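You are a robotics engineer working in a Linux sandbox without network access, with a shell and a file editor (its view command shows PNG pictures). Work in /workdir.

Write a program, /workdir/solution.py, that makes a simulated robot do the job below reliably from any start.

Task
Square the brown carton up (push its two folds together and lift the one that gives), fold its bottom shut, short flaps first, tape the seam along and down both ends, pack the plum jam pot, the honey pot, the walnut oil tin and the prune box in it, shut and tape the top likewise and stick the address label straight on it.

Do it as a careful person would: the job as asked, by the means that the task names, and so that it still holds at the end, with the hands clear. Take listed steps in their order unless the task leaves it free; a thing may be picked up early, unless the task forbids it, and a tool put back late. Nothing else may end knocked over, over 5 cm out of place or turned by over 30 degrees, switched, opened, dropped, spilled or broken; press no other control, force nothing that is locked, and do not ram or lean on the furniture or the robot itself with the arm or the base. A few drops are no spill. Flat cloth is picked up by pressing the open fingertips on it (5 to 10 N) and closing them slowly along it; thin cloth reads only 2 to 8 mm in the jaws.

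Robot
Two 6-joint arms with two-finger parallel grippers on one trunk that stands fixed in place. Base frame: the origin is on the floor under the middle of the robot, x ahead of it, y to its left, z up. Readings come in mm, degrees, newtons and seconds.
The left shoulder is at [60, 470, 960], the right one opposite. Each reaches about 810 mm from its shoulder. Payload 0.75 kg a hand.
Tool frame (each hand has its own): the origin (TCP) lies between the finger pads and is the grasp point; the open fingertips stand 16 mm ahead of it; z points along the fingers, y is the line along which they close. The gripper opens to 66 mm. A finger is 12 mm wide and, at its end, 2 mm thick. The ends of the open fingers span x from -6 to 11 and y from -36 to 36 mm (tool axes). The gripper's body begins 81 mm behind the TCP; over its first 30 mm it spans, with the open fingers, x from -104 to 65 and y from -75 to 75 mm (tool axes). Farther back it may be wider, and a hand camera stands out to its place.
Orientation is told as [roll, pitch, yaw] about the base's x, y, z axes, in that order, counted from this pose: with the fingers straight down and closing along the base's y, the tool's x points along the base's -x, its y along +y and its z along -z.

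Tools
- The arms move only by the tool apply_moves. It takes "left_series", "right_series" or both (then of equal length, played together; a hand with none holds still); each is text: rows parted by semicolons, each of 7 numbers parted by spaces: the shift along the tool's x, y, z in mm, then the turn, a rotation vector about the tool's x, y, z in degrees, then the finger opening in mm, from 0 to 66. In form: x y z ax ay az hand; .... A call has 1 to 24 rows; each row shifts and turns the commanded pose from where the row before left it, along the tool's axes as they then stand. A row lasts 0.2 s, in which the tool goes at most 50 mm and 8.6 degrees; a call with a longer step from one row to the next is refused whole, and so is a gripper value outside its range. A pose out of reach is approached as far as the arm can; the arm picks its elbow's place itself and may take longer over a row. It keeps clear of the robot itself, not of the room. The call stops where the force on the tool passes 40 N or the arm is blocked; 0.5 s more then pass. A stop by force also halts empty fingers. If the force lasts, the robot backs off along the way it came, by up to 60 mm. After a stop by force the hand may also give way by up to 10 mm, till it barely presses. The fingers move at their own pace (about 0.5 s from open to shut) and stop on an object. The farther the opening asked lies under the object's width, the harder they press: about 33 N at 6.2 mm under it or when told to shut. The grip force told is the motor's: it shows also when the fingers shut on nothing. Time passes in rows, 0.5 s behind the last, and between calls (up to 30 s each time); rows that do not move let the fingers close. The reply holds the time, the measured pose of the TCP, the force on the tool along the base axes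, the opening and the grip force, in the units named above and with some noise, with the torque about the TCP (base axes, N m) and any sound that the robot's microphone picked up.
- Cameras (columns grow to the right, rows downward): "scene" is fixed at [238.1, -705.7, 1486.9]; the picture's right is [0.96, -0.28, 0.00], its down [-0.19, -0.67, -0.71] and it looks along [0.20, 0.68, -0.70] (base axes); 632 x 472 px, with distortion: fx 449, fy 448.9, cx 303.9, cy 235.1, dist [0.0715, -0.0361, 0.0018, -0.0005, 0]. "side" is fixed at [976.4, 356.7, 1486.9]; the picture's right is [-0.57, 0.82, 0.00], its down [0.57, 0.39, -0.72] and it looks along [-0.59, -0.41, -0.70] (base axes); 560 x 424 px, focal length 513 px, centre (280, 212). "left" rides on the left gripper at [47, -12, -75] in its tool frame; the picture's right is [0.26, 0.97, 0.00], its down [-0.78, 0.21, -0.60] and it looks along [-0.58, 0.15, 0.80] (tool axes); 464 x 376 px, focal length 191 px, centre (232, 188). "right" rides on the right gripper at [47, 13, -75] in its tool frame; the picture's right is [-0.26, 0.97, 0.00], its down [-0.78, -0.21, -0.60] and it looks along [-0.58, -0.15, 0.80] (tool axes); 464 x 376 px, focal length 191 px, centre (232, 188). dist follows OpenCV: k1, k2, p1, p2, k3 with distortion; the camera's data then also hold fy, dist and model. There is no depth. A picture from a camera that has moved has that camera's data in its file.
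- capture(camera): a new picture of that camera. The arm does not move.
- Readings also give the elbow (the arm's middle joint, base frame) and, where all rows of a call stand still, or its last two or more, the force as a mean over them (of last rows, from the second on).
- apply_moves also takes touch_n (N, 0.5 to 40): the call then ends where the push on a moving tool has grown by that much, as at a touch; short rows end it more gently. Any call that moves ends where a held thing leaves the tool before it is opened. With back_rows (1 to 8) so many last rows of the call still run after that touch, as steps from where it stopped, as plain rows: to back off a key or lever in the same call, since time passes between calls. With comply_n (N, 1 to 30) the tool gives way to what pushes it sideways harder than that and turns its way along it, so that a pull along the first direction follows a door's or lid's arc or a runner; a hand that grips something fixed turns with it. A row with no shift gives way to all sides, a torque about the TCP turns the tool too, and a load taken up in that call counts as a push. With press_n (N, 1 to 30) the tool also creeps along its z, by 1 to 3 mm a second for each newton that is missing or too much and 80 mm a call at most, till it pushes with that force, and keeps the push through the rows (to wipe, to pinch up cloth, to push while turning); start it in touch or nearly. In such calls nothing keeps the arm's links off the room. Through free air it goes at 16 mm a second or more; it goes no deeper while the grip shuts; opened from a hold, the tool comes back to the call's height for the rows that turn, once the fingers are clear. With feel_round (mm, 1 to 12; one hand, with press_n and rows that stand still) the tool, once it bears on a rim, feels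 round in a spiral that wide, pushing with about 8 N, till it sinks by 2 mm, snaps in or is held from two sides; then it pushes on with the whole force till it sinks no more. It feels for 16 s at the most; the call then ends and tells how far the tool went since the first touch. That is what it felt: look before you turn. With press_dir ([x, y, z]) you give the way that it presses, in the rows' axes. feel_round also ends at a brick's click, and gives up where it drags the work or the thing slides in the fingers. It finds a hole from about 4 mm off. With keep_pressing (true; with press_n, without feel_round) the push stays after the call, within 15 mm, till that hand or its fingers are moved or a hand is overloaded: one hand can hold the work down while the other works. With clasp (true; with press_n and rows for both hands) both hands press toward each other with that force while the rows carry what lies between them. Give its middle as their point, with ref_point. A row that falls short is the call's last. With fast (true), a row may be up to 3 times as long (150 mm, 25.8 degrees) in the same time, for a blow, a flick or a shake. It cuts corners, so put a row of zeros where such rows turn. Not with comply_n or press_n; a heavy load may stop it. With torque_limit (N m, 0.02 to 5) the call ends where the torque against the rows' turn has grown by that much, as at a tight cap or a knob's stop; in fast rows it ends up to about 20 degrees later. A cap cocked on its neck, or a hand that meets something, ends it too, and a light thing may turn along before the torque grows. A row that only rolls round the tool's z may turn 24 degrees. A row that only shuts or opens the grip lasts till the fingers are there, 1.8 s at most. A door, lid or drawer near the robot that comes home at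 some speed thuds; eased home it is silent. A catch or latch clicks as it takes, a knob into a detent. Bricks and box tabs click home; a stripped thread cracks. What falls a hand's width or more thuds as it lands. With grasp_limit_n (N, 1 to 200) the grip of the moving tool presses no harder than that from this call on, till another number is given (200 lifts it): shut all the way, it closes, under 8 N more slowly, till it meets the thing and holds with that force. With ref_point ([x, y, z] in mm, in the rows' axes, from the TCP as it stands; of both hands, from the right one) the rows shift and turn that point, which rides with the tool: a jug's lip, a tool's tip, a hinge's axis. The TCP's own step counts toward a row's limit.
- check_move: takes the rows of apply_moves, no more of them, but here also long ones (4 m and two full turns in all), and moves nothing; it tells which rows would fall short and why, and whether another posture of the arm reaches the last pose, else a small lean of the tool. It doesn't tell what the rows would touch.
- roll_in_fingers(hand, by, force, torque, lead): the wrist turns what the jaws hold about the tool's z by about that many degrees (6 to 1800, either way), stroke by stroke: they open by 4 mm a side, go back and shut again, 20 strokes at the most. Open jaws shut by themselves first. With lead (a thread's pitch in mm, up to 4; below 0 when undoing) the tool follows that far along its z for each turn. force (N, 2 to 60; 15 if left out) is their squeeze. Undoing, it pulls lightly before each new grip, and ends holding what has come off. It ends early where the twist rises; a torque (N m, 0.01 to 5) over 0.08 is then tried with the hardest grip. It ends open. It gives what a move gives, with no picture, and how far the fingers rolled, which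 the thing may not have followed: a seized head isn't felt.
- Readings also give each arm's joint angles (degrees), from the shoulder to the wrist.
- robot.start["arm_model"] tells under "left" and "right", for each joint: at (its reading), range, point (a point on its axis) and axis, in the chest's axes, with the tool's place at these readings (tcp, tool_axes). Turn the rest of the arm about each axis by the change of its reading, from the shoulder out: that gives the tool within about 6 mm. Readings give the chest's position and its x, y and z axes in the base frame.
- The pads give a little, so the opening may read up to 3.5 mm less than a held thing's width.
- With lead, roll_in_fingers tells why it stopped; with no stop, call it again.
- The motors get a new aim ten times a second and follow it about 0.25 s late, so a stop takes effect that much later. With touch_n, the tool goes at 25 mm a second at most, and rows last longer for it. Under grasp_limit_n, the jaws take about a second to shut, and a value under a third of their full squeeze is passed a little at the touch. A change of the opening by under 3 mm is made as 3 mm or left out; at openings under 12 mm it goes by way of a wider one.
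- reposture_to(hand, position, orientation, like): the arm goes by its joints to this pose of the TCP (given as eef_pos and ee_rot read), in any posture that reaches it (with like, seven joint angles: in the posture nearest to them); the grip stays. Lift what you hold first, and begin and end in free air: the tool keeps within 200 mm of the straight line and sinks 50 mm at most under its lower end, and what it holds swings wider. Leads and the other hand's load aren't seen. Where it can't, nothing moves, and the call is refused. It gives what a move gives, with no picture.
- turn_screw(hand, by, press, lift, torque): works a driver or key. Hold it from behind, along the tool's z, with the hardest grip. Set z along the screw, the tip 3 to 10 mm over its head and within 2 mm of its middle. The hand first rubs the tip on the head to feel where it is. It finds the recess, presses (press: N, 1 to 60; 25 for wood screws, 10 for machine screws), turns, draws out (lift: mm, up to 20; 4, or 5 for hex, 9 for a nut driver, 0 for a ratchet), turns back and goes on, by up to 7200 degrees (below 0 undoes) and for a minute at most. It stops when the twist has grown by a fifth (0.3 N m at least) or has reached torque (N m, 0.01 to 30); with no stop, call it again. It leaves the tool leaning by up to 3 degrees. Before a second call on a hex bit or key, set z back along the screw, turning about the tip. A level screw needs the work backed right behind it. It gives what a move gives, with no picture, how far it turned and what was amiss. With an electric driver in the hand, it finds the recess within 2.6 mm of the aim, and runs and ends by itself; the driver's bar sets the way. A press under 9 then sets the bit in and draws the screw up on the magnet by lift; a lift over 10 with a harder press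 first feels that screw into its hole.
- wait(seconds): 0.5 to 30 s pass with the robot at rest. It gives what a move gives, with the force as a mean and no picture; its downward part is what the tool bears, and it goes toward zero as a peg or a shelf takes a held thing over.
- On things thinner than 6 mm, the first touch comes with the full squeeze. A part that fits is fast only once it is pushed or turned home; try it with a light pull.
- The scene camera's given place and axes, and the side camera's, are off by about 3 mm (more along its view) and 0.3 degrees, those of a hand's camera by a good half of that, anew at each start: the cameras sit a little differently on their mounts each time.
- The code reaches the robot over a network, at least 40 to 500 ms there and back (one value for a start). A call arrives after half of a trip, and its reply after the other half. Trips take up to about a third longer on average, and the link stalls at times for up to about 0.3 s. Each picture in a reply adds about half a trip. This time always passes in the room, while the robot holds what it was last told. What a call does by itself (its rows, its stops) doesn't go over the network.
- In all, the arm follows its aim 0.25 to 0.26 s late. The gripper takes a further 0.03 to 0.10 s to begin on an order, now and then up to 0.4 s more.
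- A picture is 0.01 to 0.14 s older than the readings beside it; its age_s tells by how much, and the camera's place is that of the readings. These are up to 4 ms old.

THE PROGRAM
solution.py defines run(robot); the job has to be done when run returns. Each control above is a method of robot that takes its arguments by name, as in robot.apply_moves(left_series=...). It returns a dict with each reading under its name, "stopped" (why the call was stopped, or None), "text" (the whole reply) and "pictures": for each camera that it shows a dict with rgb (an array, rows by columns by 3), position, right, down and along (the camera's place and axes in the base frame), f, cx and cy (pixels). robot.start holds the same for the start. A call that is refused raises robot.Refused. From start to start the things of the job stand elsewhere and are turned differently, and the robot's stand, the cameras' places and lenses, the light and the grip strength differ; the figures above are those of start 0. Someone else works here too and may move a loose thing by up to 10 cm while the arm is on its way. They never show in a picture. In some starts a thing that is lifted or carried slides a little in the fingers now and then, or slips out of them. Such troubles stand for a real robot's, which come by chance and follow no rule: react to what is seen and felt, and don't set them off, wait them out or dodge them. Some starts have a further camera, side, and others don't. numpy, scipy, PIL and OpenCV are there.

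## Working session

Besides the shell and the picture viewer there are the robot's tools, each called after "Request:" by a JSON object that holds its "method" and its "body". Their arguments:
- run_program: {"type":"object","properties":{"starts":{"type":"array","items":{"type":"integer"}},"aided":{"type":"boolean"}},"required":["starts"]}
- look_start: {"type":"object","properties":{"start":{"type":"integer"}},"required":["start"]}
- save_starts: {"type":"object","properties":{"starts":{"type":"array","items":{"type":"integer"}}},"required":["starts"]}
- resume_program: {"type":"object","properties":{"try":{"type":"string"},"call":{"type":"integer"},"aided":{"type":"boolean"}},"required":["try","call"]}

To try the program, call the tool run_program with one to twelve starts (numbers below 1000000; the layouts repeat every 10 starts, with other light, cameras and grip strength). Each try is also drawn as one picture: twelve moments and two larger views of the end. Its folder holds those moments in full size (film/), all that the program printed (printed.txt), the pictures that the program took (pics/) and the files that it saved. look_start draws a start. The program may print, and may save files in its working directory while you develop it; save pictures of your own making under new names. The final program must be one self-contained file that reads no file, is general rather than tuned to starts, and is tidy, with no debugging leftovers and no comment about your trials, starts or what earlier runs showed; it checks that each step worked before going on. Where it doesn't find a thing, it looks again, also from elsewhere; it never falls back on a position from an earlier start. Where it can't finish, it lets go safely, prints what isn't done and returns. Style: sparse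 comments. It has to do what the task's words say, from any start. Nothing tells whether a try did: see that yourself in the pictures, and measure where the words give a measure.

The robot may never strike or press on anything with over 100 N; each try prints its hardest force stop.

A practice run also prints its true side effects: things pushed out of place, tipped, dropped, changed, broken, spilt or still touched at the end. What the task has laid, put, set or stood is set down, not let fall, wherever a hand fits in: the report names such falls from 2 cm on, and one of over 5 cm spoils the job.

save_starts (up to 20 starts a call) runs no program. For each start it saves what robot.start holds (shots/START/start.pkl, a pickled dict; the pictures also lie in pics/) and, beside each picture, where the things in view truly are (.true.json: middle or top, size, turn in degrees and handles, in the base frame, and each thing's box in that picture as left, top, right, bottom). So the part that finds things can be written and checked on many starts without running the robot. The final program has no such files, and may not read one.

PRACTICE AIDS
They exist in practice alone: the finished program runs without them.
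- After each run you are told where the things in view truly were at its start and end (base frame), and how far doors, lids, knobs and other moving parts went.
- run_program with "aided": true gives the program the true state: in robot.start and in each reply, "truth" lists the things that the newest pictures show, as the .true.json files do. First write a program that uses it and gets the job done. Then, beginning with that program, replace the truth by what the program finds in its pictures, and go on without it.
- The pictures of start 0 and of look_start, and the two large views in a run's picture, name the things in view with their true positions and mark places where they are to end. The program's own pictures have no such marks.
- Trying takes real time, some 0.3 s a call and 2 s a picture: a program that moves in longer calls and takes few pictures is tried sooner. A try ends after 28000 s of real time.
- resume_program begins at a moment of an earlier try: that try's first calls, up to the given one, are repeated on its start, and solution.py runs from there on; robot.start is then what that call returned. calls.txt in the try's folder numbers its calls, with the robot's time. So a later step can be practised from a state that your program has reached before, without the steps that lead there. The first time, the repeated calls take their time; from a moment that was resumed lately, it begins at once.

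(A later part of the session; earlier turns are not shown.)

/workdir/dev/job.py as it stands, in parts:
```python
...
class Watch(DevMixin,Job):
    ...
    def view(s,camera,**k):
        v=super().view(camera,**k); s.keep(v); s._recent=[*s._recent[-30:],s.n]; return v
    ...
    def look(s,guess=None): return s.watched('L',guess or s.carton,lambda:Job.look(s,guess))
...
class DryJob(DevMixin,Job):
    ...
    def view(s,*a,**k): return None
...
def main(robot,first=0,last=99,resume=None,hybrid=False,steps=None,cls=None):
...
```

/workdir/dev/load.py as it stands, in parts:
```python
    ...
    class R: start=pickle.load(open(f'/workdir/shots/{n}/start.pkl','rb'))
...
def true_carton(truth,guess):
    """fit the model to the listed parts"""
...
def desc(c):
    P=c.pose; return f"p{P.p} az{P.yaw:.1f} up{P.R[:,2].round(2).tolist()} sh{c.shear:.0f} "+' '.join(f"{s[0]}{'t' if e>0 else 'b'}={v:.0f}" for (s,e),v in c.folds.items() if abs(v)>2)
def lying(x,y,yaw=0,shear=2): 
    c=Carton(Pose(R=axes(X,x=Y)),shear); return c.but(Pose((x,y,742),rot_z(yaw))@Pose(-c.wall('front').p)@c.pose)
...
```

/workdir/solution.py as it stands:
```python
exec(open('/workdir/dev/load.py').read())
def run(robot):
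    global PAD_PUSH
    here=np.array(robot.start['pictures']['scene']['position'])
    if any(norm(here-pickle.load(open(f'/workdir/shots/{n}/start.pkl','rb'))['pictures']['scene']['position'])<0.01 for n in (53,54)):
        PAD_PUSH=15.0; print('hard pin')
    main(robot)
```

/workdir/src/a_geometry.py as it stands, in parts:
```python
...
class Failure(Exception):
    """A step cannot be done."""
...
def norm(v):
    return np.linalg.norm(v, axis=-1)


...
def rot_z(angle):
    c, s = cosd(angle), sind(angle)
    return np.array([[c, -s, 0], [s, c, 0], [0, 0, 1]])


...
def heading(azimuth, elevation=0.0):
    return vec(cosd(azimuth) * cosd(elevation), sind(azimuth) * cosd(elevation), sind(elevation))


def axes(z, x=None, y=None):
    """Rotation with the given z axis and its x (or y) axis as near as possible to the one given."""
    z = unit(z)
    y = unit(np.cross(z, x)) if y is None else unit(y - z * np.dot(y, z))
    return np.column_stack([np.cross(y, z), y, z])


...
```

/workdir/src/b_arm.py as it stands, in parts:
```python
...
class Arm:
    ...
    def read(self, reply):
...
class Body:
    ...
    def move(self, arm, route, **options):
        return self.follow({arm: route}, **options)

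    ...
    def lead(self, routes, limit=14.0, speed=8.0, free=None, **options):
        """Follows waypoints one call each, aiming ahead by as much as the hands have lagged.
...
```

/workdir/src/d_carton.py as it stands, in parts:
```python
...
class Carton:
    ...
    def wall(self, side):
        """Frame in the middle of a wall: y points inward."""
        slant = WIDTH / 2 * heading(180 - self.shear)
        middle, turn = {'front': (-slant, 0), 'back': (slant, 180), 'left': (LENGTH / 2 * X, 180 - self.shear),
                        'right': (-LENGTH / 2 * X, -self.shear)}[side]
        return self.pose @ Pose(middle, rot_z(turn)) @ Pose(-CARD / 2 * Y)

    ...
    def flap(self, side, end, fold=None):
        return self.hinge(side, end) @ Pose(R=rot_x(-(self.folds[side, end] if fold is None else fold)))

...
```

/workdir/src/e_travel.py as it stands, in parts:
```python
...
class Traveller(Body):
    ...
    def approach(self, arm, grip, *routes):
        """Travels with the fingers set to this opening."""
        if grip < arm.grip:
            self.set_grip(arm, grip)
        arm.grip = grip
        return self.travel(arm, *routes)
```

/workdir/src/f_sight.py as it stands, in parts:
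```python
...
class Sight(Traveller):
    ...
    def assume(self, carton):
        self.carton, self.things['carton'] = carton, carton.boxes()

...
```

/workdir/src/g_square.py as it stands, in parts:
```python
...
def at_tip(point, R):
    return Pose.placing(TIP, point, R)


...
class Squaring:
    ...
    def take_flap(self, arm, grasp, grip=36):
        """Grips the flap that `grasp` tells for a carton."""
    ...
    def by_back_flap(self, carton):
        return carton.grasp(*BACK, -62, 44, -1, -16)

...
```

View /workdir/tmp/a.png

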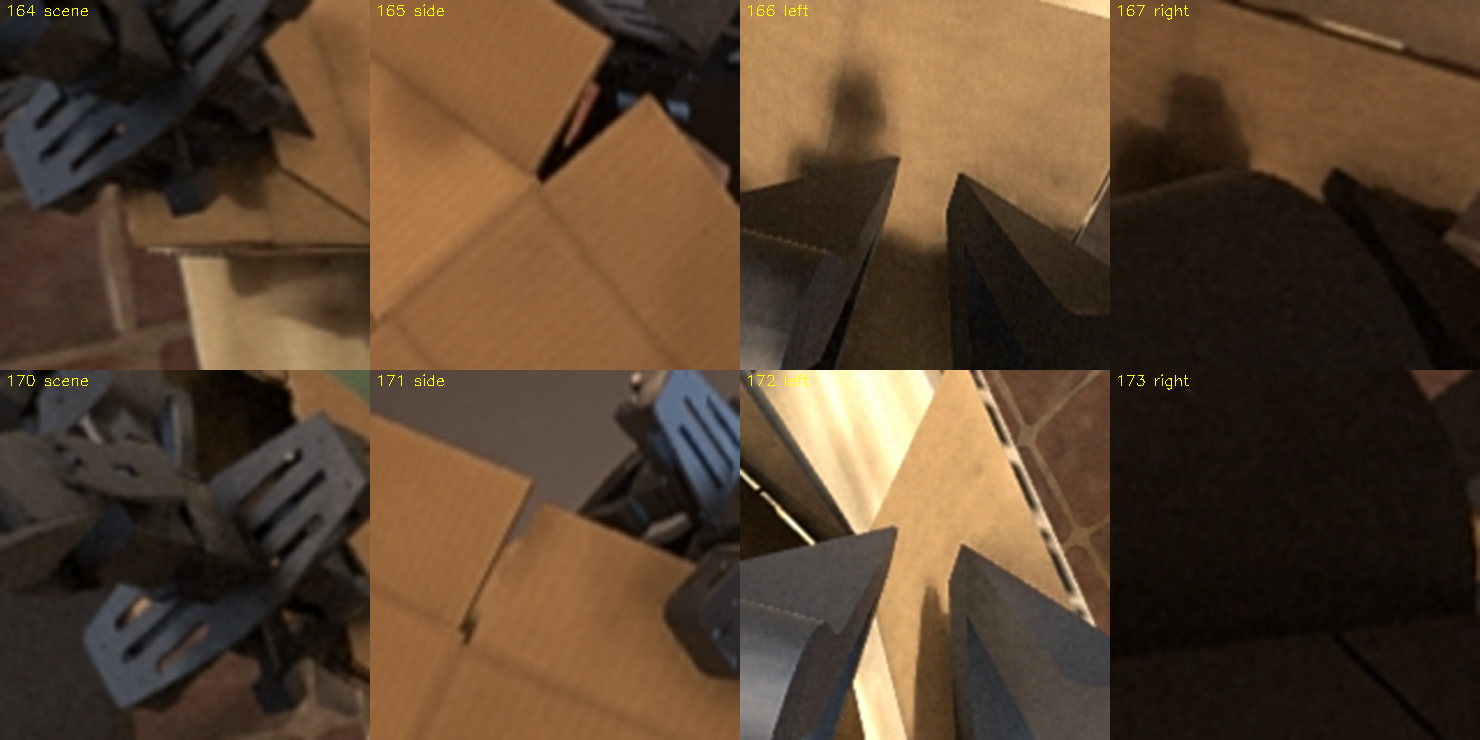

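```bash
cd /workdir
cat > dev/x87.py <<'E'
exec(open('/workdir/dev/load.py').read())
B=dict(slope=41,hover=8,push=9,grip=0,roll=0,lift=0,body=0)
V={3:{},13:{},4:dict(slope=44,hover=18,push=15,lift=9),14:dict(slope=44,hover=18,push=15,lift=9),
   10:dict(slope=45),11:dict(hover=18,push=15),12:dict(slope=51),15:dict(slope=35),16:dict(push=5),17:dict(body=1,push=20,slope=45),18:dict(roll=15),19:dict(lift=9)}
class Exp(Watch):
    def note_tip(s,tag,pic=True):
        if isinstance(s,Watch) and pic: s.view('left')
        if not s.truth: return
        g=true_carton(s.truth,s.carton.but(s.gauge.inv@s.carton.pose)); P=s.gauge.inv@s.left.pose; Fl=g.flap('front',BOTTOM)
        print('TIP',tag,s.n,Fl.inv@(P@TIP),f'z{(P@TIP)[2]:.1f} slope{np.degrees(np.arcsin(-(Fl.R.T@P.R)[1,2])):.1f}',s.left.force,'wall',g.wall('front').p,desc(g)[:80])
    def open_sleeve(s):
        v=s.v; left,right=s.left,s.right; print('VARIANT',v)
        s.take_flap(right, s.by_back_flap)
        s.lead({right: [s.by_back_flap(s.lying(OPENING_PLACE, 2, -50))] * 2})
        s.look(s.lying(OPENING_PLACE, 2, -50))
        crease = s.crease; k=v['slope']; g=v['grip']
        turn=lambda slope:(axes(heading(-8,-slope),x=Z) if v['body'] else axes(heading(-8, -slope), x=-Y)@rot_z(v['roll']))
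        pin = lambda out, left_by, up, slope: crease @ at_tip(vec(-out, left_by - 68, up), turn(slope))
        s.approach(left, g, [pin(100, 60, 110, 52), pin(85, 10, 45, 55), pin(50, 0, 2, k)])
        s.lead({left: [pin(85, 10, 45, 55), pin(62, 0, v['hover']+12, max(k,46)), pin(50, 0, v['hover'], k)]}, speed=12); s.note_tip('hover1')
        s.lead({left: [pin(50, 0, v['hover'], k)]}, speed=12); s.note_tip('hover2')
        s.move(left, (left.aim - 6 * Z, g, -v['push'] * Z), rest=1); s.note_tip('pressed')
        opened = lambda shear: s.by_back_flap(s.lying(crease, shear, -50))+v['lift']*min(1,shear/30)*vec(0.8,0,1)
        for part in ((6,12,20),(30,40,50,62,75),(88,100,112,120,120)):
            s.lead({right: [opened(shear) for shear in part]}, limit=25); s.assume(s.lying(crease,part[-1],-50)); s.note_tip(f'sh{part[-1]}')
        s.move(right, [opened(shear) for shear in (105, 90, 78, 68)], speed=10, rest=1); s.assume(s.lying(crease,68,-50)); s.note_tip('back')
        s.move(left, [(pin(50, 0, 10, k), g, 0 * Z), pin(50, 0, 22, k)], rest=1); s.note_tip('lifted')
        s.lead({left: [pin(62, 0, 34, max(k,47))]}, speed=12); s.note_tip('out')
        s.lead({left: [pin(75, 0, 42, max(k,52))]}, speed=12); s.note_tip('out2')
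        raise Failure('end of experiment')
    def clear_hands(s): pass
class DryExp(DryJob):
    open_sleeve=Exp.open_sleeve
    def note_tip(s,*a): pass
def run(robot):
    if type(robot).__name__=='Fake':
        DryExp.v=B|V[int(os.environ['V'])]; return main(robot,cls=DryExp)
    here=np.array(robot.start['pictures']['scene']['position'])
    n=min(V,key=lambda n:norm(here-pickle.load(open(f'/workdir/shots/{n}/start.pkl','rb'))['pictures']['scene']['position']))
    Exp.v=B|V[n]; print(n,V[n]); main(robot,cls=Exp)
E
echo "exec(open('/workdir/dev/x87.py').read())" > solution.py
for v in 4 12 15 17 18; do V=$v timeout 280 python dev/dry.py 3 -a 2>&1 | grep "open_sleeve\|Fail" | tail -2; done; cat dev/dry.py | head -60
```

```text
  File "<string>", line 30, in open_sleeve
<run_path>.Failure: end of experiment
  File "<string>", line 30, in open_sleeve
<run_path>.Failure: end of experiment
  File "<string>", line 30, in open_sleeve
<run_path>.Failure: end of experiment
  File "<string>", line 30, in open_sleeve
<run_path>.Failure: end of experiment
  File "<string>", line 30, in open_sleeve
<run_path>.Failure: end of experiment
# kinematic dry run of solution.py: python dev/dry.py [start] [-v]; prints per job step: min q2, min margin, min |q4|, min arm gap, min furniture clearance
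import sys,os,runpy
exec(open('/workdir/dev/load.py').read())
stats={}
LOW={'call','send','play','follow','move','lead','settle','press','set_grip','swing','reposture','travel','approach','reply','apply_moves','reposture_to','wait','<genexpr>','<listcomp>','carry','roll','come_to','bear','f','<lambda>'}
class Fake:
    dry=True
    class Refused(Exception): pass
    def __init__(s,n):
        s.start=pickle.load(open(f'/workdir/shots/{n}/start.pkl','rb')); s.truth=json.load(open(f'/workdir/shots/{n}/pics/000_scene.true.json'))['things']; s.order=[]
    def reply(s,**k):
        b=sys._getframe(2).f_locals['self']; r=dict(stopped=None,text='',t=0,truth=s.truth)
        for a in b.arms:
            P=a.nominal(a.aim_q); r.update({a.name+'_eef_pos':P.p,a.name+'_ee_rot':Rotation.from_matrix(P.R@DOWN).as_euler('xyz',degrees=True),a.name+'_joint angles':np.insert(a.aim_q,2,0),a.name+'_contact_force':[0,0,0],a.name+'_grip_width':s.width(a)})
        (A,ra),(B,rb)=[a.shell(a.aim_q,a.grip) for a in b.arms]; d=(cdist(A,B)-ra[:,None]-rb).min()
        f=sys._getframe(1)
        while f.f_code.co_name in LOW: f=f.f_back
        key=f.f_code.co_name
        if not s.order or s.order[-1][0]!=key: s.order.append([key,np.full(9,999.),0])
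        fur=[min((norm(np.maximum(np.abs(fr.inv@P)-h,0))-rr).min() for fr,h in FURNITURE[1:]) for P,rr in ((A,ra),(B,rb))]
        v=np.r_[[a.aim_q[2]+a.offsets[2] for a in b.arms],[a.margin(a.aim_q) for a in b.arms],[abs(a.aim_q[4]) for a in b.arms],d,fur]
        if os.environ.get('STEP')==key: print('   line',f.f_lineno,' '.join(f'{x:4.0f}' for x in v),b.left.aim@TIP,b.right.aim@TIP,file=sys.stderr)
        s.order[-1][1]=np.minimum(s.order[-1][1],v); s.order[-1][2]+=1
        return r
    held={}
    def width(s,a):
        if a.grip>0: s.held[a.name]=None; return a.grip
        if not s.held.get(a.name):
            f=sys._getframe(1); w=3.0
            while f:
                if f.f_code.co_name=='take_gun' and a.name=='left': w=22
                if f.f_code.co_name=='pack' and a.name=='left': w=GOODS[f.f_locals['name']][1]
                if f.f_code.co_name in('hold_flat','come_behind','fold_first_flap','tape_far_end') or f.f_code.co_name=='open_sleeve' and a.name=='left': w=0.1
                f=f.f_back
            s.held[a.name]=w
        return s.held[a.name]
    def apply_moves(s,**k):
        for key,v in k.items():
            if key.endswith('series'):
                for row in v.split(';'):
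                    x=np.array(row.split(),float); assert norm(x[:3])<=50 and norm(x[3:6])<=8.6,(key,x)
        return s.reply()
    def wait(s,**k): return s.reply()
    def reposture_to(s,**k):
        b=sys._getframe(1).f_locals['self']; a=[a for a in b.arms if a.name==k['hand']][0]; a.aim_q=np.delete(k['like'],2); return s.reply()
    def capture(s,camera): return dict(pictures={camera:s.start['pictures'].get(camera,s.start['pictures']['scene'])},truth=s.truth)
os.makedirs('/workdir/tmp/dry',exist_ok=True); os.chdir('/workdir/tmp/dry')
import io,contextlib
F=Fake(int(sys.argv[1]) if len(sys.argv)>1 else 3)
try:
    with contextlib.redirect_stdout(io.StringIO() if '-v' not in sys.argv else sys.stdout) as o:
        runpy.run_path(os.environ.get('SOL','/workdir/solution.py'))['run'](F)
finally:
    print('step               calls  q2 L,R  margin   |q4|   gap  furniture')
    for k,v,n in F.order:
        bad=min(v[:2])<48 or min(v[2:4])<7 or min(v[4:6])<8 or v[6]<22 or min(v[7:])<5
        if bad or '-a' in sys.argv: print(f'{k:18s} {n:3d} ',' '.join(f'{x:4.0f}' for x in v),'<<' if bad else '')
print('dry ok',sum(o[2] for o in F.order),'calls')
```

Request:
{"method": "run_program", "body": {"starts": [3,13,4,14,10,11,12,15,16,17,18,19], "aided": true}}

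```text
start 3: the program ran to its end; ended at 227 s after 173 calls; force stops 0; side effects: pk carton back bottom is still touched; pk carton front bottom is still touched; picture: runs/087_start3/film.png
truly, at the start (base frame, mm): brown carton middle [473.0, 35.0, 742.0], turned -90.0 degrees; plum jam pot middle [407.0, 255.0, 771.0], turned -152.0 degrees; brown carton inside top [428.0, 35.0, 818.0], turned -90.0 degrees; honey pot middle [384.0, 364.0, 771.0], turned 133.0 degrees; walnut oil tin middle [505.0, 248.0, 770.0], turned 145.0 degrees; prune box middle [498.0, 345.0, 760.0], turned 54.0 degrees; address label middle [410.0, -340.0, 815.0], turned -90.0 degrees; brown carton back bottom flap middle [384.0, -115.0, 751.0], turned to 0.0 degrees (shut 90.0, open 0.0); brown carton left bottom flap middle [388.0, 70.0, 748.0], turned to 0.0 degrees (shut 90.0, open 0.0); brown carton right bottom flap middle [388.0, -150.0, 744.0], turned to -0.0 degrees (shut 90.0, open 0.0); brown carton front bottom flap middle [384.0, 35.0, 742.0], turned to 0.0 degrees (shut 90.0, open 0.0); brown carton left wall middle [473.0, 70.0, 748.0], turned to 2.0 degrees (shut 90.0, open 0.0); brown carton back wall middle [473.0, -115.0, 751.0], turned to 178.0 degrees (shut 90.0, open 0.0); brown carton right wall middle [473.0, -150.0, 744.0], turned to 2.0 degrees (shut 90.0, open 0.0); brown carton left top flap middle [558.0, 70.0, 748.0], turned to 0.0 degrees (shut 90.0, open 0.0); red tape gun middle [677.0, 211.0, 769.0], turned -90.0 degrees
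truly, at the end (base frame, mm): brown carton middle [450.0, 42.0, 755.0], turned -88.0 degrees; plum jam pot middle [407.0, 255.0, 771.0], turned -152.0 degrees; brown carton inside top [418.0, 41.0, 838.0], turned -88.0 degrees; honey pot middle [384.0, 364.0, 771.0], turned 133.0 degrees; walnut oil tin middle [505.0, 248.0, 770.0], turned 145.0 degrees; prune box middle [498.0, 345.0, 760.0], turned 54.0 degrees; address label middle [410.0, -340.0, 815.0], turned -90.0 degrees; brown carton front bottom flap middle [363.0, 39.0, 773.0], turned to 6.5 degrees (shut 90.0, open 0.0); brown carton back bottom flap middle [398.0, -23.0, 929.0], turned to -39.0 degrees (shut 90.0, open 0.0); brown carton right bottom flap middle [381.0, -106.0, 835.0], turned to -4.2 degrees (shut 90.0, open 0.0); brown carton back wall middle [474.0, -21.0, 893.0], turned to 115.2 degrees (shut 90.0, open 0.0); brown carton right wall middle [465.0, -101.0, 824.0], turned to 64.8 degrees (shut 90.0, open 0.0); brown carton left bottom flap middle [375.0, 120.0, 838.0], turned to -0.3 degrees (shut 90.0, open 0.0); brown carton left wall middle [458.0, 122.0, 825.0], turned to 64.8 degrees (shut 90.0, open 0.0); brown carton back top flap middle [561.0, -18.0, 880.0], turned to -1.1 degrees (shut 90.0, open 0.0); brown carton front top flap middle [538.0, 45.0, 745.0], turned to 4.6 degrees (shut 90.0, open 0.0)
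truly, parts that move: brown carton back bottom flap turns from 90 (shut) to 0 (open) degrees: 0 at the start, -93 to 0 on the way, -39 at the end; brown carton left bottom flap turns from 90 (shut) to 0 (open) degrees: 0 at the start, -0.3 to 0 on the way, -0.3 at the end; brown carton right bottom flap turns from 90 (shut) to 0 (open) degrees: -0 at the start, -16.8 to -0 on the way, -4.2 at the end; brown carton front bottom flap turns from 90 (shut) to 0 (open) degrees: 0 at the start, -1.2 to 6.5 on the way, 6.5 at the end; brown carton left wall turns from 90 (shut) to 0 (open) degrees: 2 at the start, 2 to 120.7 on the way, 64.8 at the end; brown carton back wall turns from 90 (shut) to 0 (open) degrees: 178 at the start, 59.3 to 178 on the way, 115.2 at the end; brown carton right wall turns from 90 (shut) to 0 (open) degrees: 2 at the start, 2 to 120.7 on the way, 64.8 at the end; brown carton left top flap turns from 90 (shut) to 0 (open) degrees: 0 at the start, -1.2 to 0 on the way, -1 at the end
3 {}
FAILED square the carton up at 169: Failure('end of experiment')

start 13: the program ran to its end; ended at 279 s after 176 calls; force stops 0; side effects: pk carton back bottom is still touched; pk carton front bottom is still touched; picture: runs/087_start13/film.png
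truly, at the start (base frame, mm): brown carton middle [473.0, 35.0, 742.0], turned -90.0 degrees; plum jam pot middle [407.0, 255.0, 771.0], turned -152.0 degrees; brown carton inside top [428.0, 35.0, 818.0], turned -90.0 degrees; honey pot middle [384.0, 364.0, 771.0], turned 133.0 degrees; walnut oil tin middle [505.0, 248.0, 770.0], turned 145.0 degrees; prune box middle [498.0, 345.0, 760.0], turned 54.0 degrees; address label middle [410.0, -340.0, 815.0], turned -90.0 degrees; brown carton left bottom flap middle [388.0, 70.0, 748.0], turned to 0.0 degrees (shut 90.0, open 0.0); brown carton back bottom flap middle [384.0, -115.0, 751.0], turned to 0.0 degrees (shut 90.0, open 0.0); brown carton left wall middle [473.0, 70.0, 748.0], turned to 2.0 degrees (shut 90.0, open 0.0); brown carton right bottom flap middle [388.0, -150.0, 744.0], turned to -0.0 degrees (shut 90.0, open 0.0); brown carton front bottom flap middle [384.0, 35.0, 742.0], turned to 0.0 degrees (shut 90.0, open 0.0); brown carton back wall middle [473.0, -115.0, 751.0], turned to 178.0 degrees (shut 90.0, open 0.0); brown carton left top flap middle [558.0, 70.0, 748.0], turned to 0.0 degrees (shut 90.0, open 0.0); brown carton right wall middle [473.0, -150.0, 744.0], turned to 2.0 degrees (shut 90.0, open 0.0); red tape gun middle [677.0, 211.0, 769.0], turned -90.0 degrees
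truly, at the end (base frame, mm): brown carton middle [446.0, 40.0, 756.0], turned -88.0 degrees; plum jam pot middle [407.0, 255.0, 771.0], turned -152.0 degrees; brown carton inside top [415.0, 39.0, 839.0], turned -88.0 degrees; honey pot middle [384.0, 364.0, 771.0], turned 133.0 degrees; walnut oil tin middle [505.0, 248.0, 770.0], turned 145.0 degrees; prune box middle [498.0, 345.0, 760.0], turned 54.0 degrees; address label middle [410.0, -340.0, 815.0], turned -90.0 degrees; brown carton back bottom flap middle [396.0, -29.0, 928.0], turned to -38.6 degrees (shut 90.0, open 0.0); brown carton front bottom flap middle [360.0, 36.0, 774.0], turned to 6.2 degrees (shut 90.0, open 0.0); brown carton right bottom flap middle [380.0, -112.0, 835.0], turned to -5.7 degrees (shut 90.0, open 0.0); brown carton back wall middle [471.0, -26.0, 892.0], turned to 116.6 degrees (shut 90.0, open 0.0); brown carton right wall middle [464.0, -105.0, 823.0], turned to 63.4 degrees (shut 90.0, open 0.0); brown carton left bottom flap middle [370.0, 115.0, 839.0], turned to -0.3 degrees (shut 90.0, open 0.0); brown carton left wall middle [454.0, 119.0, 825.0], turned to 63.4 degrees (shut 90.0, open 0.0); brown carton back top flap middle [559.0, -22.0, 879.0], turned to -1.1 degrees (shut 90.0, open 0.0); brown carton front top flap middle [534.0, 44.0, 745.0], turned to 4.6 degrees (shut 90.0, open 0.0)
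truly, parts that move: brown carton left bottom flap turns from 90 (shut) to 0 (open) degrees: 0 at the start, -0.3 to 0 on the way, -0.3 at the end; brown carton back bottom flap turns from 90 (shut) to 0 (open) degrees: 0 at the start, -91.7 to 0 on the way, -38.6 at the end; brown carton left wall turns from 90 (shut) to 0 (open) degrees: 2 at the start, 2 to 119.9 on the way, 63.4 at the end; brown carton right bottom flap turns from 90 (shut) to 0 (open) degrees: -0 at the start, -17.9 to -0 on the way, -5.7 at the end; brown carton front bottom flap turns from 90 (shut) to 0 (open) degrees: 0 at the start, -1.2 to 6.2 on the way, 6.2 at the end; brown carton back wall turns from 90 (shut) to 0 (open) degrees: 178 at the start, 60.1 to 178 on the way, 116.6 at the end; brown carton left top flap turns from 90 (shut) to 0 (open) degrees: 0 at the start, -1.1 to 0 on the way, -1 at the end; brown carton right wall turns from 90 (shut) to 0 (open) degrees: 2 at the start, 2 to 119.9 on the way, 63.4 at the end
13 {}
FAILED square the carton up at 172: Failure('end of experiment')

start 4: the program ran to its end; ended at 225 s after 176 calls; force stops 0; side effects: pk carton back bottom is still touched; picture: runs/087_start4/film.png
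truly, at the start (base frame, mm): brown carton middle [473.0, 35.0, 742.0], turned -90.0 degrees; plum jam pot middle [413.0, 262.0, 771.0], turned 138.0 degrees; brown carton inside top [428.0, 35.0, 818.0], turned -90.0 degrees; honey pot middle [371.0, 371.0, 771.0], turned 111.0 degrees; walnut oil tin middle [539.0, 235.0, 770.0], turned -114.0 degrees; prune box middle [555.0, 368.0, 760.0], turned -115.0 degrees; address label middle [410.0, -340.0, 815.0], turned -90.0 degrees; brown carton back bottom flap middle [384.0, -115.0, 751.0], turned to 0.0 degrees (shut 90.0, open 0.0); brown carton front bottom flap middle [384.0, 35.0, 742.0], turned to 0.0 degrees (shut 90.0, open 0.0); brown carton left bottom flap middle [388.0, 70.0, 748.0], turned to 0.0 degrees (shut 90.0, open 0.0); brown carton right bottom flap middle [388.0, -150.0, 744.0], turned to -0.0 degrees (shut 90.0, open 0.0); brown carton back wall middle [473.0, -115.0, 751.0], turned to 178.0 degrees (shut 90.0, open 0.0); brown carton left wall middle [473.0, 70.0, 748.0], turned to 2.0 degrees (shut 90.0, open 0.0); brown carton right wall middle [473.0, -150.0, 744.0], turned to 2.0 degrees (shut 90.0, open 0.0); red tape gun middle [677.0, 211.0, 769.0], turned -90.0 degrees; checked napkin middle [554.0, 655.0, 744.0], its own corners [[523.0, 707.0, 741.0], [403.0, 478.0, 749.0], [592.0, 722.0, 741.0], [720.0, 801.0, 741.0]], 65% lying open
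truly, at the end (base frame, mm): brown carton middle [462.0, 29.0, 749.0], turned -89.0 degrees; plum jam pot middle [413.0, 262.0, 771.0], turned 138.0 degrees; brown carton inside top [422.0, 27.0, 829.0], turned -89.0 degrees; honey pot middle [371.0, 371.0, 771.0], turned 111.0 degrees; walnut oil tin middle [539.0, 235.0, 770.0], turned -114.0 degrees; prune box middle [555.0, 368.0, 760.0], turned -115.0 degrees; address label middle [410.0, -340.0, 815.0], turned -90.0 degrees; brown carton back bottom flap middle [397.0, -27.0, 925.0], turned to -46.7 degrees (shut 90.0, open 0.0); brown carton front bottom flap middle [373.0, 27.0, 754.0], turned to -1.6 degrees (shut 90.0, open 0.0); brown carton right bottom flap middle [384.0, -112.0, 824.0], turned to -1.3 degrees (shut 90.0, open 0.0); brown carton back wall middle [472.0, -25.0, 892.0], turned to 110.7 degrees (shut 90.0, open 0.0); brown carton right wall middle [469.0, -110.0, 819.0], turned to 69.3 degrees (shut 90.0, open 0.0); brown carton left bottom flap middle [380.0, 112.0, 828.0], turned to 0.0 degrees (shut 90.0, open 0.0); brown carton back top flap middle [560.0, -23.0, 887.0], turned to -1.1 degrees (shut 90.0, open 0.0); brown carton left wall middle [465.0, 114.0, 823.0], turned to 69.3 degrees (shut 90.0, open 0.0); brown carton right top flap middle [553.0, -108.0, 814.0], turned to 0.5 degrees (shut 90.0, open 0.0)
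truly, parts that move: brown carton back bottom flap turns from 90 (shut) to 0 (open) degrees: 0 at the start, -94 to 0 on the way, -46.7 at the end; brown carton front bottom flap turns from 90 (shut) to 0 (open) degrees: 0 at the start, -7.8 to 0 on the way, -1.6 at the end; brown carton left bottom flap turns from 90 (shut) to 0 (open) degrees: 0 at the start, 0 to 0 on the way, 0 at the end; brown carton right bottom flap turns from 90 (shut) to 0 (open) degrees: -0 at the start, -11.3 to -0 on the way, -1.3 at the end; brown carton back wall turns from 90 (shut) to 0 (open) degrees: 178 at the start, 60.5 to 178 on the way, 110.7 at the end; brown carton left wall turns from 90 (shut) to 0 (open) degrees: 2 at the start, 2 to 119.5 on the way, 69.3 at the end; brown carton right wall turns from 90 (shut) to 0 (open) degrees: 2 at the start, 2 to 119.5 on the way, 69.3 at the end; brown carton left top flap turns from 90 (shut) to 0 (open) degrees: 0 at the start, -2.5 to 0 on the way, -1.1 at the end
4 {'slope': 44, 'hover': 18, 'push': 15, 'lift': 9}
FAILED square the carton up at 172: Failure('end of experiment')

start 14: the program ran to its end; ended at 264 s after 173 calls; force stops 0; side effects: pk carton back bottom is still touched; picture: runs/087_start14/film.png
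truly, at the start (base frame, mm): plum jam pot middle [413.0, 262.0, 771.0], turned 138.0 degrees; brown carton inside top [428.0, 35.0, 818.0], turned -90.0 degrees; honey pot middle [371.0, 371.0, 771.0], turned 111.0 degrees; walnut oil tin middle [539.0, 235.0, 770.0], turned -114.0 degrees; prune box middle [555.0, 368.0, 760.0], turned -115.0 degrees; address label middle [410.0, -340.0, 815.0], turned -90.0 degrees; brown carton back bottom flap middle [384.0, -115.0, 751.0], turned to 0.0 degrees (shut 90.0, open 0.0); brown carton front bottom flap middle [384.0, 35.0, 742.0], turned to 0.0 degrees (shut 90.0, open 0.0); brown carton left bottom flap middle [388.0, 70.0, 748.0], turned to 0.0 degrees (shut 90.0, open 0.0); brown carton right bottom flap middle [388.0, -150.0, 744.0], turned to -0.0 degrees (shut 90.0, open 0.0); brown carton back wall middle [473.0, -115.0, 751.0], turned to 178.0 degrees (shut 90.0, open 0.0); brown carton left wall middle [473.0, 70.0, 748.0], turned to 2.0 degrees (shut 90.0, open 0.0); brown carton right wall middle [473.0, -150.0, 744.0], turned to 2.0 degrees (shut 90.0, open 0.0); brown carton back top flap middle [562.0, -115.0, 751.0], turned to 0.0 degrees (shut 90.0, open 0.0); brown carton front top flap middle [562.0, 35.0, 742.0], turned to 0.0 degrees (shut 90.0, open 0.0); brown carton left top flap middle [558.0, 70.0, 748.0], turned to 0.0 degrees (shut 90.0, open 0.0)
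truly, at the end (base frame, mm): brown carton middle [461.0, 29.0, 750.0], turned -89.0 degrees; plum jam pot middle [413.0, 262.0, 771.0], turned 138.0 degrees; brown carton inside top [421.0, 26.0, 829.0], turned -89.0 degrees; honey pot middle [371.0, 371.0, 771.0], turned 111.0 degrees; walnut oil tin middle [539.0, 235.0, 770.0], turned -114.0 degrees; prune box middle [555.0, 368.0, 760.0], turned -115.0 degrees; address label middle [410.0, -340.0, 815.0], turned -90.0 degrees; brown carton back bottom flap middle [395.0, -22.0, 927.0], turned to -46.9 degrees (shut 90.0, open 0.0); brown carton front bottom flap middle [372.0, 28.0, 754.0], turned to -1.6 degrees (shut 90.0, open 0.0); brown carton right bottom flap middle [382.0, -110.0, 824.0], turned to -1.3 degrees (shut 90.0, open 0.0); brown carton back wall middle [470.0, -21.0, 895.0], turned to 108.0 degrees (shut 90.0, open 0.0); brown carton right wall middle [466.0, -108.0, 819.0], turned to 72.0 degrees (shut 90.0, open 0.0); brown carton left bottom flap middle [379.0, 115.0, 830.0], turned to 0.0 degrees (shut 90.0, open 0.0); brown carton back top flap middle [558.0, -19.0, 890.0], turned to -1.1 degrees (shut 90.0, open 0.0); brown carton left wall middle [464.0, 116.0, 825.0], turned to 72.0 degrees (shut 90.0, open 0.0); brown carton right top flap middle [551.0, -106.0, 814.0], turned to 0.4 degrees (shut 90.0, open 0.0)
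truly, parts that move: brown carton back bottom flap turns from 90 (shut) to 0 (open) degrees: 0 at the start, -93.6 to 0 on the way, -46.9 at the end; brown carton front bottom flap turns from 90 (shut) to 0 (open) degrees: 0 at the start, -8.8 to 0 on the way, -1.6 at the end; brown carton left bottom flap turns from 90 (shut) to 0 (open) degrees: 0 at the start, 0 to 0 on the way, 0 at the end; brown carton right bottom flap turns from 90 (shut) to 0 (open) degrees: -0 at the start, -9.4 to -0 on the way, -1.3 at the end; brown carton back wall turns from 90 (shut) to 0 (open) degrees: 178 at the start, 60.2 to 178 on the way, 108 at the end; brown carton left wall turns from 90 (shut) to 0 (open) degrees: 2 at the start, 2 to 119.8 on the way, 72 at the end; brown carton right wall turns from 90 (shut) to 0 (open) degrees: 2 at the start, 2 to 119.8 on the way, 72 at the end; brown carton back top flap turns from 90 (shut) to 0 (open) degrees: 0 at the start, -2.5 to 0 on the way, -1.1 at the end
14 {'slope': 44, 'hover': 18, 'push': 15, 'lift': 9}
FAILED square the carton up at 169: Failure('end of experiment')

start 10: the program ran to its end; ended at 234 s after 173 calls; force stops 0; side effects: pk carton back bottom is still touched; picture: runs/087_start10/film.png
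truly, at the start (base frame, mm): brown carton middle [469.0, 26.0, 742.0], turned -91.0 degrees; plum jam pot middle [469.0, 216.0, 771.0], turned -115.0 degrees; brown carton inside top [424.0, 26.0, 818.0], turned -91.0 degrees; honey pot middle [355.0, 342.0, 771.0], turned 12.0 degrees; walnut oil tin middle [372.0, 255.0, 770.0], turned -86.0 degrees; prune box middle [448.0, 350.0, 760.0], turned 174.0 degrees; address label middle [397.0, -390.0, 815.0], turned -80.0 degrees; brown carton left bottom flap middle [384.0, 62.0, 748.0], turned to 0.0 degrees (shut 90.0, open 0.0); brown carton left wall middle [469.0, 61.0, 748.0], turned to 2.0 degrees (shut 90.0, open 0.0); brown carton front bottom flap middle [380.0, 27.0, 742.0], turned to 0.0 degrees (shut 90.0, open 0.0); brown carton back bottom flap middle [378.0, -123.0, 751.0], turned to 0.0 degrees (shut 90.0, open 0.0); brown carton left top flap middle [554.0, 60.0, 748.0], turned to 0.0 degrees (shut 90.0, open 0.0); brown carton right bottom flap middle [382.0, -159.0, 744.0], turned to -0.0 degrees (shut 90.0, open 0.0); brown carton front top flap middle [558.0, 25.0, 742.0], turned to 0.0 degrees (shut 90.0, open 0.0); brown carton back wall middle [467.0, -124.0, 751.0], turned to 178.0 degrees (shut 90.0, open 0.0); red tape gun middle [702.0, 214.0, 769.0], turned -85.0 degrees
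truly, at the end (base frame, mm): brown carton middle [468.0, 28.0, 744.0], turned -90.0 degrees; plum jam pot middle [469.0, 216.0, 771.0], turned -115.0 degrees; brown carton inside top [426.0, 27.0, 822.0], turned -90.0 degrees; honey pot middle [355.0, 342.0, 771.0], turned 12.0 degrees; walnut oil tin middle [372.0, 255.0, 770.0], turned -86.0 degrees; prune box middle [448.0, 350.0, 760.0], turned 174.0 degrees; address label middle [397.0, -390.0, 815.0], turned -80.0 degrees; brown carton back bottom flap middle [397.0, -28.0, 918.0], turned to -48.4 degrees (shut 90.0, open 0.0); brown carton front bottom flap middle [379.0, 27.0, 746.0], turned to -1.1 degrees (shut 90.0, open 0.0); brown carton right bottom flap middle [386.0, -115.0, 815.0], turned to -4.9 degrees (shut 90.0, open 0.0); brown carton back wall middle [472.0, -28.0, 887.0], turned to 111.4 degrees (shut 90.0, open 0.0); brown carton right wall middle [471.0, -112.0, 815.0], turned to 68.6 degrees (shut 90.0, open 0.0); brown carton left bottom flap middle [384.0, 111.0, 820.0], turned to 0.0 degrees (shut 90.0, open 0.0); brown carton back top flap middle [561.0, -27.0, 886.0], turned to -1.1 degrees (shut 90.0, open 0.0); brown carton left wall middle [469.0, 112.0, 817.0], turned to 68.6 degrees (shut 90.0, open 0.0); brown carton right top flap middle [556.0, -110.0, 812.0], turned to 1.1 degrees (shut 90.0, open 0.0)
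truly, parts that move: brown carton left bottom flap turns from 90 (shut) to 0 (open) degrees: 0 at the start, 0 to 0 on the way, 0 at the end; brown carton left wall turns from 90 (shut) to 0 (open) degrees: 2 at the start, 2 to 120.2 on the way, 68.6 at the end; brown carton front bottom flap turns from 90 (shut) to 0 (open) degrees: 0 at the start, -1.4 to 0.1 on the way, -1.1 at the end; brown carton back bottom flap turns from 90 (shut) to 0 (open) degrees: 0 at the start, -94.1 to 0 on the way, -48.4 at the end; brown carton left top flap turns from 90 (shut) to 0 (open) degrees: 0 at the start, -2.2 to 0 on the way, -1.1 at the end; brown carton right bottom flap turns from 90 (shut) to 0 (open) degrees: -0 at the start, -17.6 to -0 on the way, -4.9 at the end; brown carton front top flap turns from 90 (shut) to 0 (open) degrees: 0 at the start, 0 to 2.7 on the way, 1.1 at the end; brown carton back wall turns from 90 (shut) to 0 (open) degrees: 178 at the start, 59.8 to 178 on the way, 111.4 at the end
10 {'slope': 45}
FAILED square the carton up at 169: Failure('end of experiment')

start 11: the program ran to its end; ended at 264 s after 176 calls; force stops 0; side effects: pk carton back bottom is still touched; pk carton front bottom is still touched; picture: runs/087_start11/film.png
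truly, at the start (base frame, mm): brown carton middle [473.0, 35.0, 742.0], turned -90.0 degrees; plum jam pot middle [363.0, 393.0, 771.0], turned -31.0 degrees; brown carton inside top [428.0, 35.0, 818.0], turned -90.0 degrees; honey pot middle [386.0, 303.0, 771.0], turned -84.0 degrees; walnut oil tin middle [534.0, 261.0, 770.0], turned -46.0 degrees; prune box middle [548.0, 369.0, 760.0], turned -64.0 degrees; address label middle [410.0, -340.0, 815.0], turned -90.0 degrees; brown carton front bottom flap middle [384.0, 35.0, 742.0], turned to 0.0 degrees (shut 90.0, open 0.0); brown carton left bottom flap middle [388.0, 70.0, 748.0], turned to 0.0 degrees (shut 90.0, open 0.0); brown carton back bottom flap middle [384.0, -115.0, 751.0], turned to 0.0 degrees (shut 90.0, open 0.0); brown carton right bottom flap middle [388.0, -150.0, 744.0], turned to -0.0 degrees (shut 90.0, open 0.0); brown carton left wall middle [473.0, 70.0, 748.0], turned to 2.0 degrees (shut 90.0, open 0.0); brown carton back wall middle [473.0, -115.0, 751.0], turned to 178.0 degrees (shut 90.0, open 0.0); brown carton right wall middle [473.0, -150.0, 744.0], turned to 2.0 degrees (shut 90.0, open 0.0); brown carton left top flap middle [558.0, 70.0, 748.0], turned to 0.0 degrees (shut 90.0, open 0.0); brown carton front top flap middle [562.0, 35.0, 742.0], turned to 0.0 degrees (shut 90.0, open 0.0)
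truly, at the end (base frame, mm): brown carton middle [444.0, 33.0, 754.0], turned -88.0 degrees; plum jam pot middle [363.0, 393.0, 771.0], turned -31.0 degrees; brown carton inside top [411.0, 32.0, 836.0], turned -88.0 degrees; honey pot middle [386.0, 303.0, 771.0], turned -84.0 degrees; walnut oil tin middle [534.0, 261.0, 770.0], turned -46.0 degrees; prune box middle [548.0, 369.0, 760.0], turned -64.0 degrees; address label middle [410.0, -340.0, 815.0], turned -90.0 degrees; brown carton front bottom flap middle [357.0, 30.0, 772.0], turned to 7.1 degrees (shut 90.0, open 0.0); brown carton back bottom flap middle [391.0, -26.0, 931.0], turned to -39.2 degrees (shut 90.0, open 0.0); brown carton right bottom flap middle [375.0, -111.0, 836.0], turned to -2.3 degrees (shut 90.0, open 0.0); brown carton back wall middle [466.0, -23.0, 895.0], turned to 112.3 degrees (shut 90.0, open 0.0); brown carton right wall middle [459.0, -107.0, 824.0], turned to 67.7 degrees (shut 90.0, open 0.0); brown carton left bottom flap middle [367.0, 114.0, 838.0], turned to -0.2 degrees (shut 90.0, open 0.0); brown carton left wall middle [451.0, 117.0, 825.0], turned to 67.7 degrees (shut 90.0, open 0.0); brown carton back top flap middle [554.0, -20.0, 883.0], turned to -1.0 degrees (shut 90.0, open 0.0); brown carton front top flap middle [532.0, 36.0, 744.0], turned to 4.7 degrees (shut 90.0, open 0.0)
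truly, parts that move: brown carton front bottom flap turns from 90 (shut) to 0 (open) degrees: 0 at the start, -1.2 to 7.1 on the way, 7.1 at the end; brown carton left bottom flap turns from 90 (shut) to 0 (open) degrees: 0 at the start, -0.2 to 0 on the way, -0.2 at the end; brown carton back bottom flap turns from 90 (shut) to 0 (open) degrees: 0 at the start, -93.3 to 0 on the way, -39.2 at the end; brown carton right bottom flap turns from 90 (shut) to 0 (open) degrees: -0 at the start, -15.1 to -0 on the way, -2.3 at the end; brown carton left wall turns from 90 (shut) to 0 (open) degrees: 2 at the start, 2 to 120.8 on the way, 67.7 at the end; brown carton back wall turns from 90 (shut) to 0 (open) degrees: 178 at the start, 59.2 to 178 on the way, 112.3 at the end; brown carton right wall turns from 90 (shut) to 0 (open) degrees: 2 at the start, 2 to 120.8 on the way, 67.7 at the end; brown carton left top flap turns from 90 (shut) to 0 (open) degrees: 0 at the start, -1.4 to 0 on the way, -1.1 at the end
11 {'hover': 18, 'push': 15}
FAILED square the carton up at 172: Failure('end of experiment')

start 12: the program ran to its end; ended at 272 s after 177 calls; force stops 1, the hardest at 44 N; side effects: pk carton back bottom is still touched; picture: runs/087_start12/film.png
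truly, at the start (base frame, mm): brown carton middle [473.0, 35.0, 742.0], turned -90.0 degrees; plum jam pot middle [564.0, 254.0, 771.0], turned 180.0 degrees; brown carton inside top [428.0, 35.0, 818.0], turned -90.0 degrees; honey pot middle [377.0, 349.0, 771.0], turned -55.0 degrees; walnut oil tin middle [460.0, 241.0, 770.0], turned -15.0 degrees; prune box middle [555.0, 368.0, 760.0], turned 44.0 degrees; address label middle [410.0, -340.0, 815.0], turned -90.0 degrees; brown carton back bottom flap middle [384.0, -115.0, 751.0], turned to 0.0 degrees (shut 90.0, open 0.0); brown carton right bottom flap middle [388.0, -150.0, 744.0], turned to -0.0 degrees (shut 90.0, open 0.0); brown carton front bottom flap middle [384.0, 35.0, 742.0], turned to 0.0 degrees (shut 90.0, open 0.0); brown carton left bottom flap middle [388.0, 70.0, 748.0], turned to 0.0 degrees (shut 90.0, open 0.0); brown carton back wall middle [473.0, -115.0, 751.0], turned to 178.0 degrees (shut 90.0, open 0.0); brown carton right wall middle [473.0, -150.0, 744.0], turned to 2.0 degrees (shut 90.0, open 0.0); red tape gun middle [677.0, 211.0, 769.0], turned -90.0 degrees; brown carton left wall middle [473.0, 70.0, 748.0], turned to 2.0 degrees (shut 90.0, open 0.0); brown carton left top flap middle [558.0, 70.0, 748.0], turned to 0.0 degrees (shut 90.0, open 0.0)
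truly, at the end (base frame, mm): brown carton middle [460.0, 24.0, 742.0], turned -90.0 degrees; plum jam pot middle [564.0, 254.0, 771.0], turned 180.0 degrees; brown carton inside top [416.0, 24.0, 819.0], turned -90.0 degrees; honey pot middle [377.0, 349.0, 771.0], turned -55.0 degrees; walnut oil tin middle [460.0, 241.0, 770.0], turned -15.0 degrees; prune box middle [555.0, 368.0, 760.0], turned 44.0 degrees; address label middle [410.0, -340.0, 815.0], turned -90.0 degrees; brown carton back bottom flap middle [386.0, -21.0, 918.0], turned to -49.1 degrees (shut 90.0, open 0.0); brown carton right bottom flap middle [376.0, -111.0, 815.0], turned to -1.4 degrees (shut 90.0, open 0.0); brown carton front bottom flap middle [371.0, 24.0, 743.0], turned to 0.8 degrees (shut 90.0, open 0.0); brown carton back wall middle [461.0, -21.0, 889.0], turned to 107.3 degrees (shut 90.0, open 0.0); brown carton right wall middle [461.0, -110.0, 815.0], turned to 72.7 degrees (shut 90.0, open 0.0); brown carton left bottom flap middle [376.0, 113.0, 817.0], turned to 0.0 degrees (shut 90.0, open 0.0); brown carton back top flap middle [550.0, -21.0, 889.0], turned to -1.0 degrees (shut 90.0, open 0.0); brown carton left wall middle [461.0, 113.0, 816.0], turned to 72.7 degrees (shut 90.0, open 0.0); brown carton right top flap middle [546.0, -110.0, 815.0], turned to 1.1 degrees (shut 90.0, open 0.0)
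truly, parts that move: brown carton back bottom flap turns from 90 (shut) to 0 (open) degrees: 0 at the start, -94.7 to 0 on the way, -49.1 at the end; brown carton right bottom flap turns from 90 (shut) to 0 (open) degrees: -0 at the start, -10.1 to -0 on the way, -1.4 at the end; brown carton front bottom flap turns from 90 (shut) to 0 (open) degrees: 0 at the start, -4.3 to 3.4 on the way, 0.8 at the end; brown carton left bottom flap turns from 90 (shut) to 0 (open) degrees: 0 at the start, 0 to 0 on the way, 0 at the end; brown carton back wall turns from 90 (shut) to 0 (open) degrees: 178 at the start, 67.7 to 178 on the way, 107.3 at the end; brown carton right wall turns from 90 (shut) to 0 (open) degrees: 2 at the start, 2 to 112.3 on the way, 72.7 at the end; brown carton left wall turns from 90 (shut) to 0 (open) degrees: 2 at the start, 2 to 112.3 on the way, 72.7 at the end; brown carton left top flap turns from 90 (shut) to 0 (open) degrees: 0 at the start, -2.5 to 0 on the way, -1 at the end
12 {'slope': 51}
FAILED square the carton up at 173: Failure('end of experiment')

start 15: the program ran to its end; ended at 244 s after 179 calls; force stops 0; side effects: pk carton back bottom is still touched; pk carton front bottom is still touched; picture: runs/087_start15/film.png
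truly, at the start (base frame, mm): brown carton middle [432.0, 32.0, 742.0], turned -95.0 degrees; plum jam pot middle [418.0, 238.0, 771.0], turned 26.0 degrees; brown carton inside top [387.0, 36.0, 818.0], turned -95.0 degrees; honey pot middle [361.0, 328.0, 771.0], turned -90.0 degrees; walnut oil tin middle [554.0, 285.0, 770.0], turned -103.0 degrees; prune box middle [463.0, 385.0, 760.0], turned 128.0 degrees; address label middle [432.0, -349.0, 815.0], turned -84.0 degrees; brown carton back bottom flap middle [330.0, -109.0, 751.0], turned to 0.0 degrees (shut 90.0, open 0.0); brown carton front bottom flap middle [343.0, 40.0, 742.0], turned to 0.0 degrees (shut 90.0, open 0.0); brown carton left bottom flap middle [350.0, 75.0, 748.0], turned to 0.0 degrees (shut 90.0, open 0.0); brown carton right bottom flap middle [330.0, -145.0, 744.0], turned to -0.0 degrees (shut 90.0, open 0.0); brown carton back wall middle [418.0, -117.0, 751.0], turned to 178.0 degrees (shut 90.0, open 0.0); brown carton left wall middle [435.0, 67.0, 748.0], turned to 2.0 degrees (shut 90.0, open 0.0); brown carton right wall middle [415.0, -152.0, 744.0], turned to 2.0 degrees (shut 90.0, open 0.0); brown carton back top flap middle [507.0, -125.0, 751.0], turned to 0.0 degrees (shut 90.0, open 0.0); brown carton front top flap middle [520.0, 24.0, 742.0], turned to 0.0 degrees (shut 90.0, open 0.0)
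truly, at the end (base frame, mm): brown carton middle [458.0, 36.0, 755.0], turned -89.0 degrees; plum jam pot middle [418.0, 238.0, 771.0], turned 26.0 degrees; brown carton inside top [425.0, 36.0, 837.0], turned -89.0 degrees; honey pot middle [361.0, 328.0, 771.0], turned -90.0 degrees; walnut oil tin middle [554.0, 285.0, 770.0], turned -103.0 degrees; prune box middle [463.0, 385.0, 760.0], turned 128.0 degrees; address label middle [432.0, -349.0, 815.0], turned -84.0 degrees; brown carton back bottom flap middle [404.0, -33.0, 926.0], turned to -39.2 degrees (shut 90.0, open 0.0); brown carton front bottom flap middle [370.0, 35.0, 772.0], turned to 5.5 degrees (shut 90.0, open 0.0); brown carton right bottom flap middle [386.0, -111.0, 834.0], turned to 0.0 degrees (shut 90.0, open 0.0); brown carton back wall middle [479.0, -32.0, 890.0], turned to 117.2 degrees (shut 90.0, open 0.0); brown carton right wall middle [470.0, -109.0, 822.0], turned to 62.8 degrees (shut 90.0, open 0.0); brown carton left bottom flap middle [383.0, 113.0, 836.0], turned to -0.1 degrees (shut 90.0, open 0.0); brown carton left wall middle [467.0, 114.0, 823.0], turned to 62.8 degrees (shut 90.0, open 0.0); brown carton back top flap middle [567.0, -30.0, 878.0], turned to -1.1 degrees (shut 90.0, open 0.0); brown carton front top flap middle [546.0, 38.0, 744.0], turned to 4.7 degrees (shut 90.0, open 0.0)
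truly, parts that move: brown carton back bottom flap turns from 90 (shut) to 0 (open) degrees: 0 at the start, -92.8 to 0 on the way, -39.2 at the end; brown carton front bottom flap turns from 90 (shut) to 0 (open) degrees: 0 at the start, -0.2 to 5.5 on the way, 5.5 at the end; brown carton left bottom flap turns from 90 (shut) to 0 (open) degrees: 0 at the start, -0.1 to 0 on the way, -0.1 at the end; brown carton right bottom flap turns from 90 (shut) to 0 (open) degrees: -0 at the start, -0.1 to -0 on the way, 0 at the end; brown carton back wall turns from 90 (shut) to 0 (open) degrees: 178 at the start, 59.7 to 178 on the way, 117.2 at the end; brown carton left wall turns from 90 (shut) to 0 (open) degrees: 2 at the start, 2 to 120.3 on the way, 62.8 at the end; brown carton right wall turns from 90 (shut) to 0 (open) degrees: 2 at the start, 2 to 120.3 on the way, 62.8 at the end; brown carton back top flap turns from 90 (shut) to 0 (open) degrees: 0 at the start, -3.1 to 0 on the way, -1.1 at the end
15 {'slope': 35}
FAILED square the carton up at 175: Failure('end of experiment')

start 16: the program ran to its end; ended at 299 s after 181 calls; force stops 0; side effects: pk carton back bottom is still touched; picture: runs/087_start16/film.png
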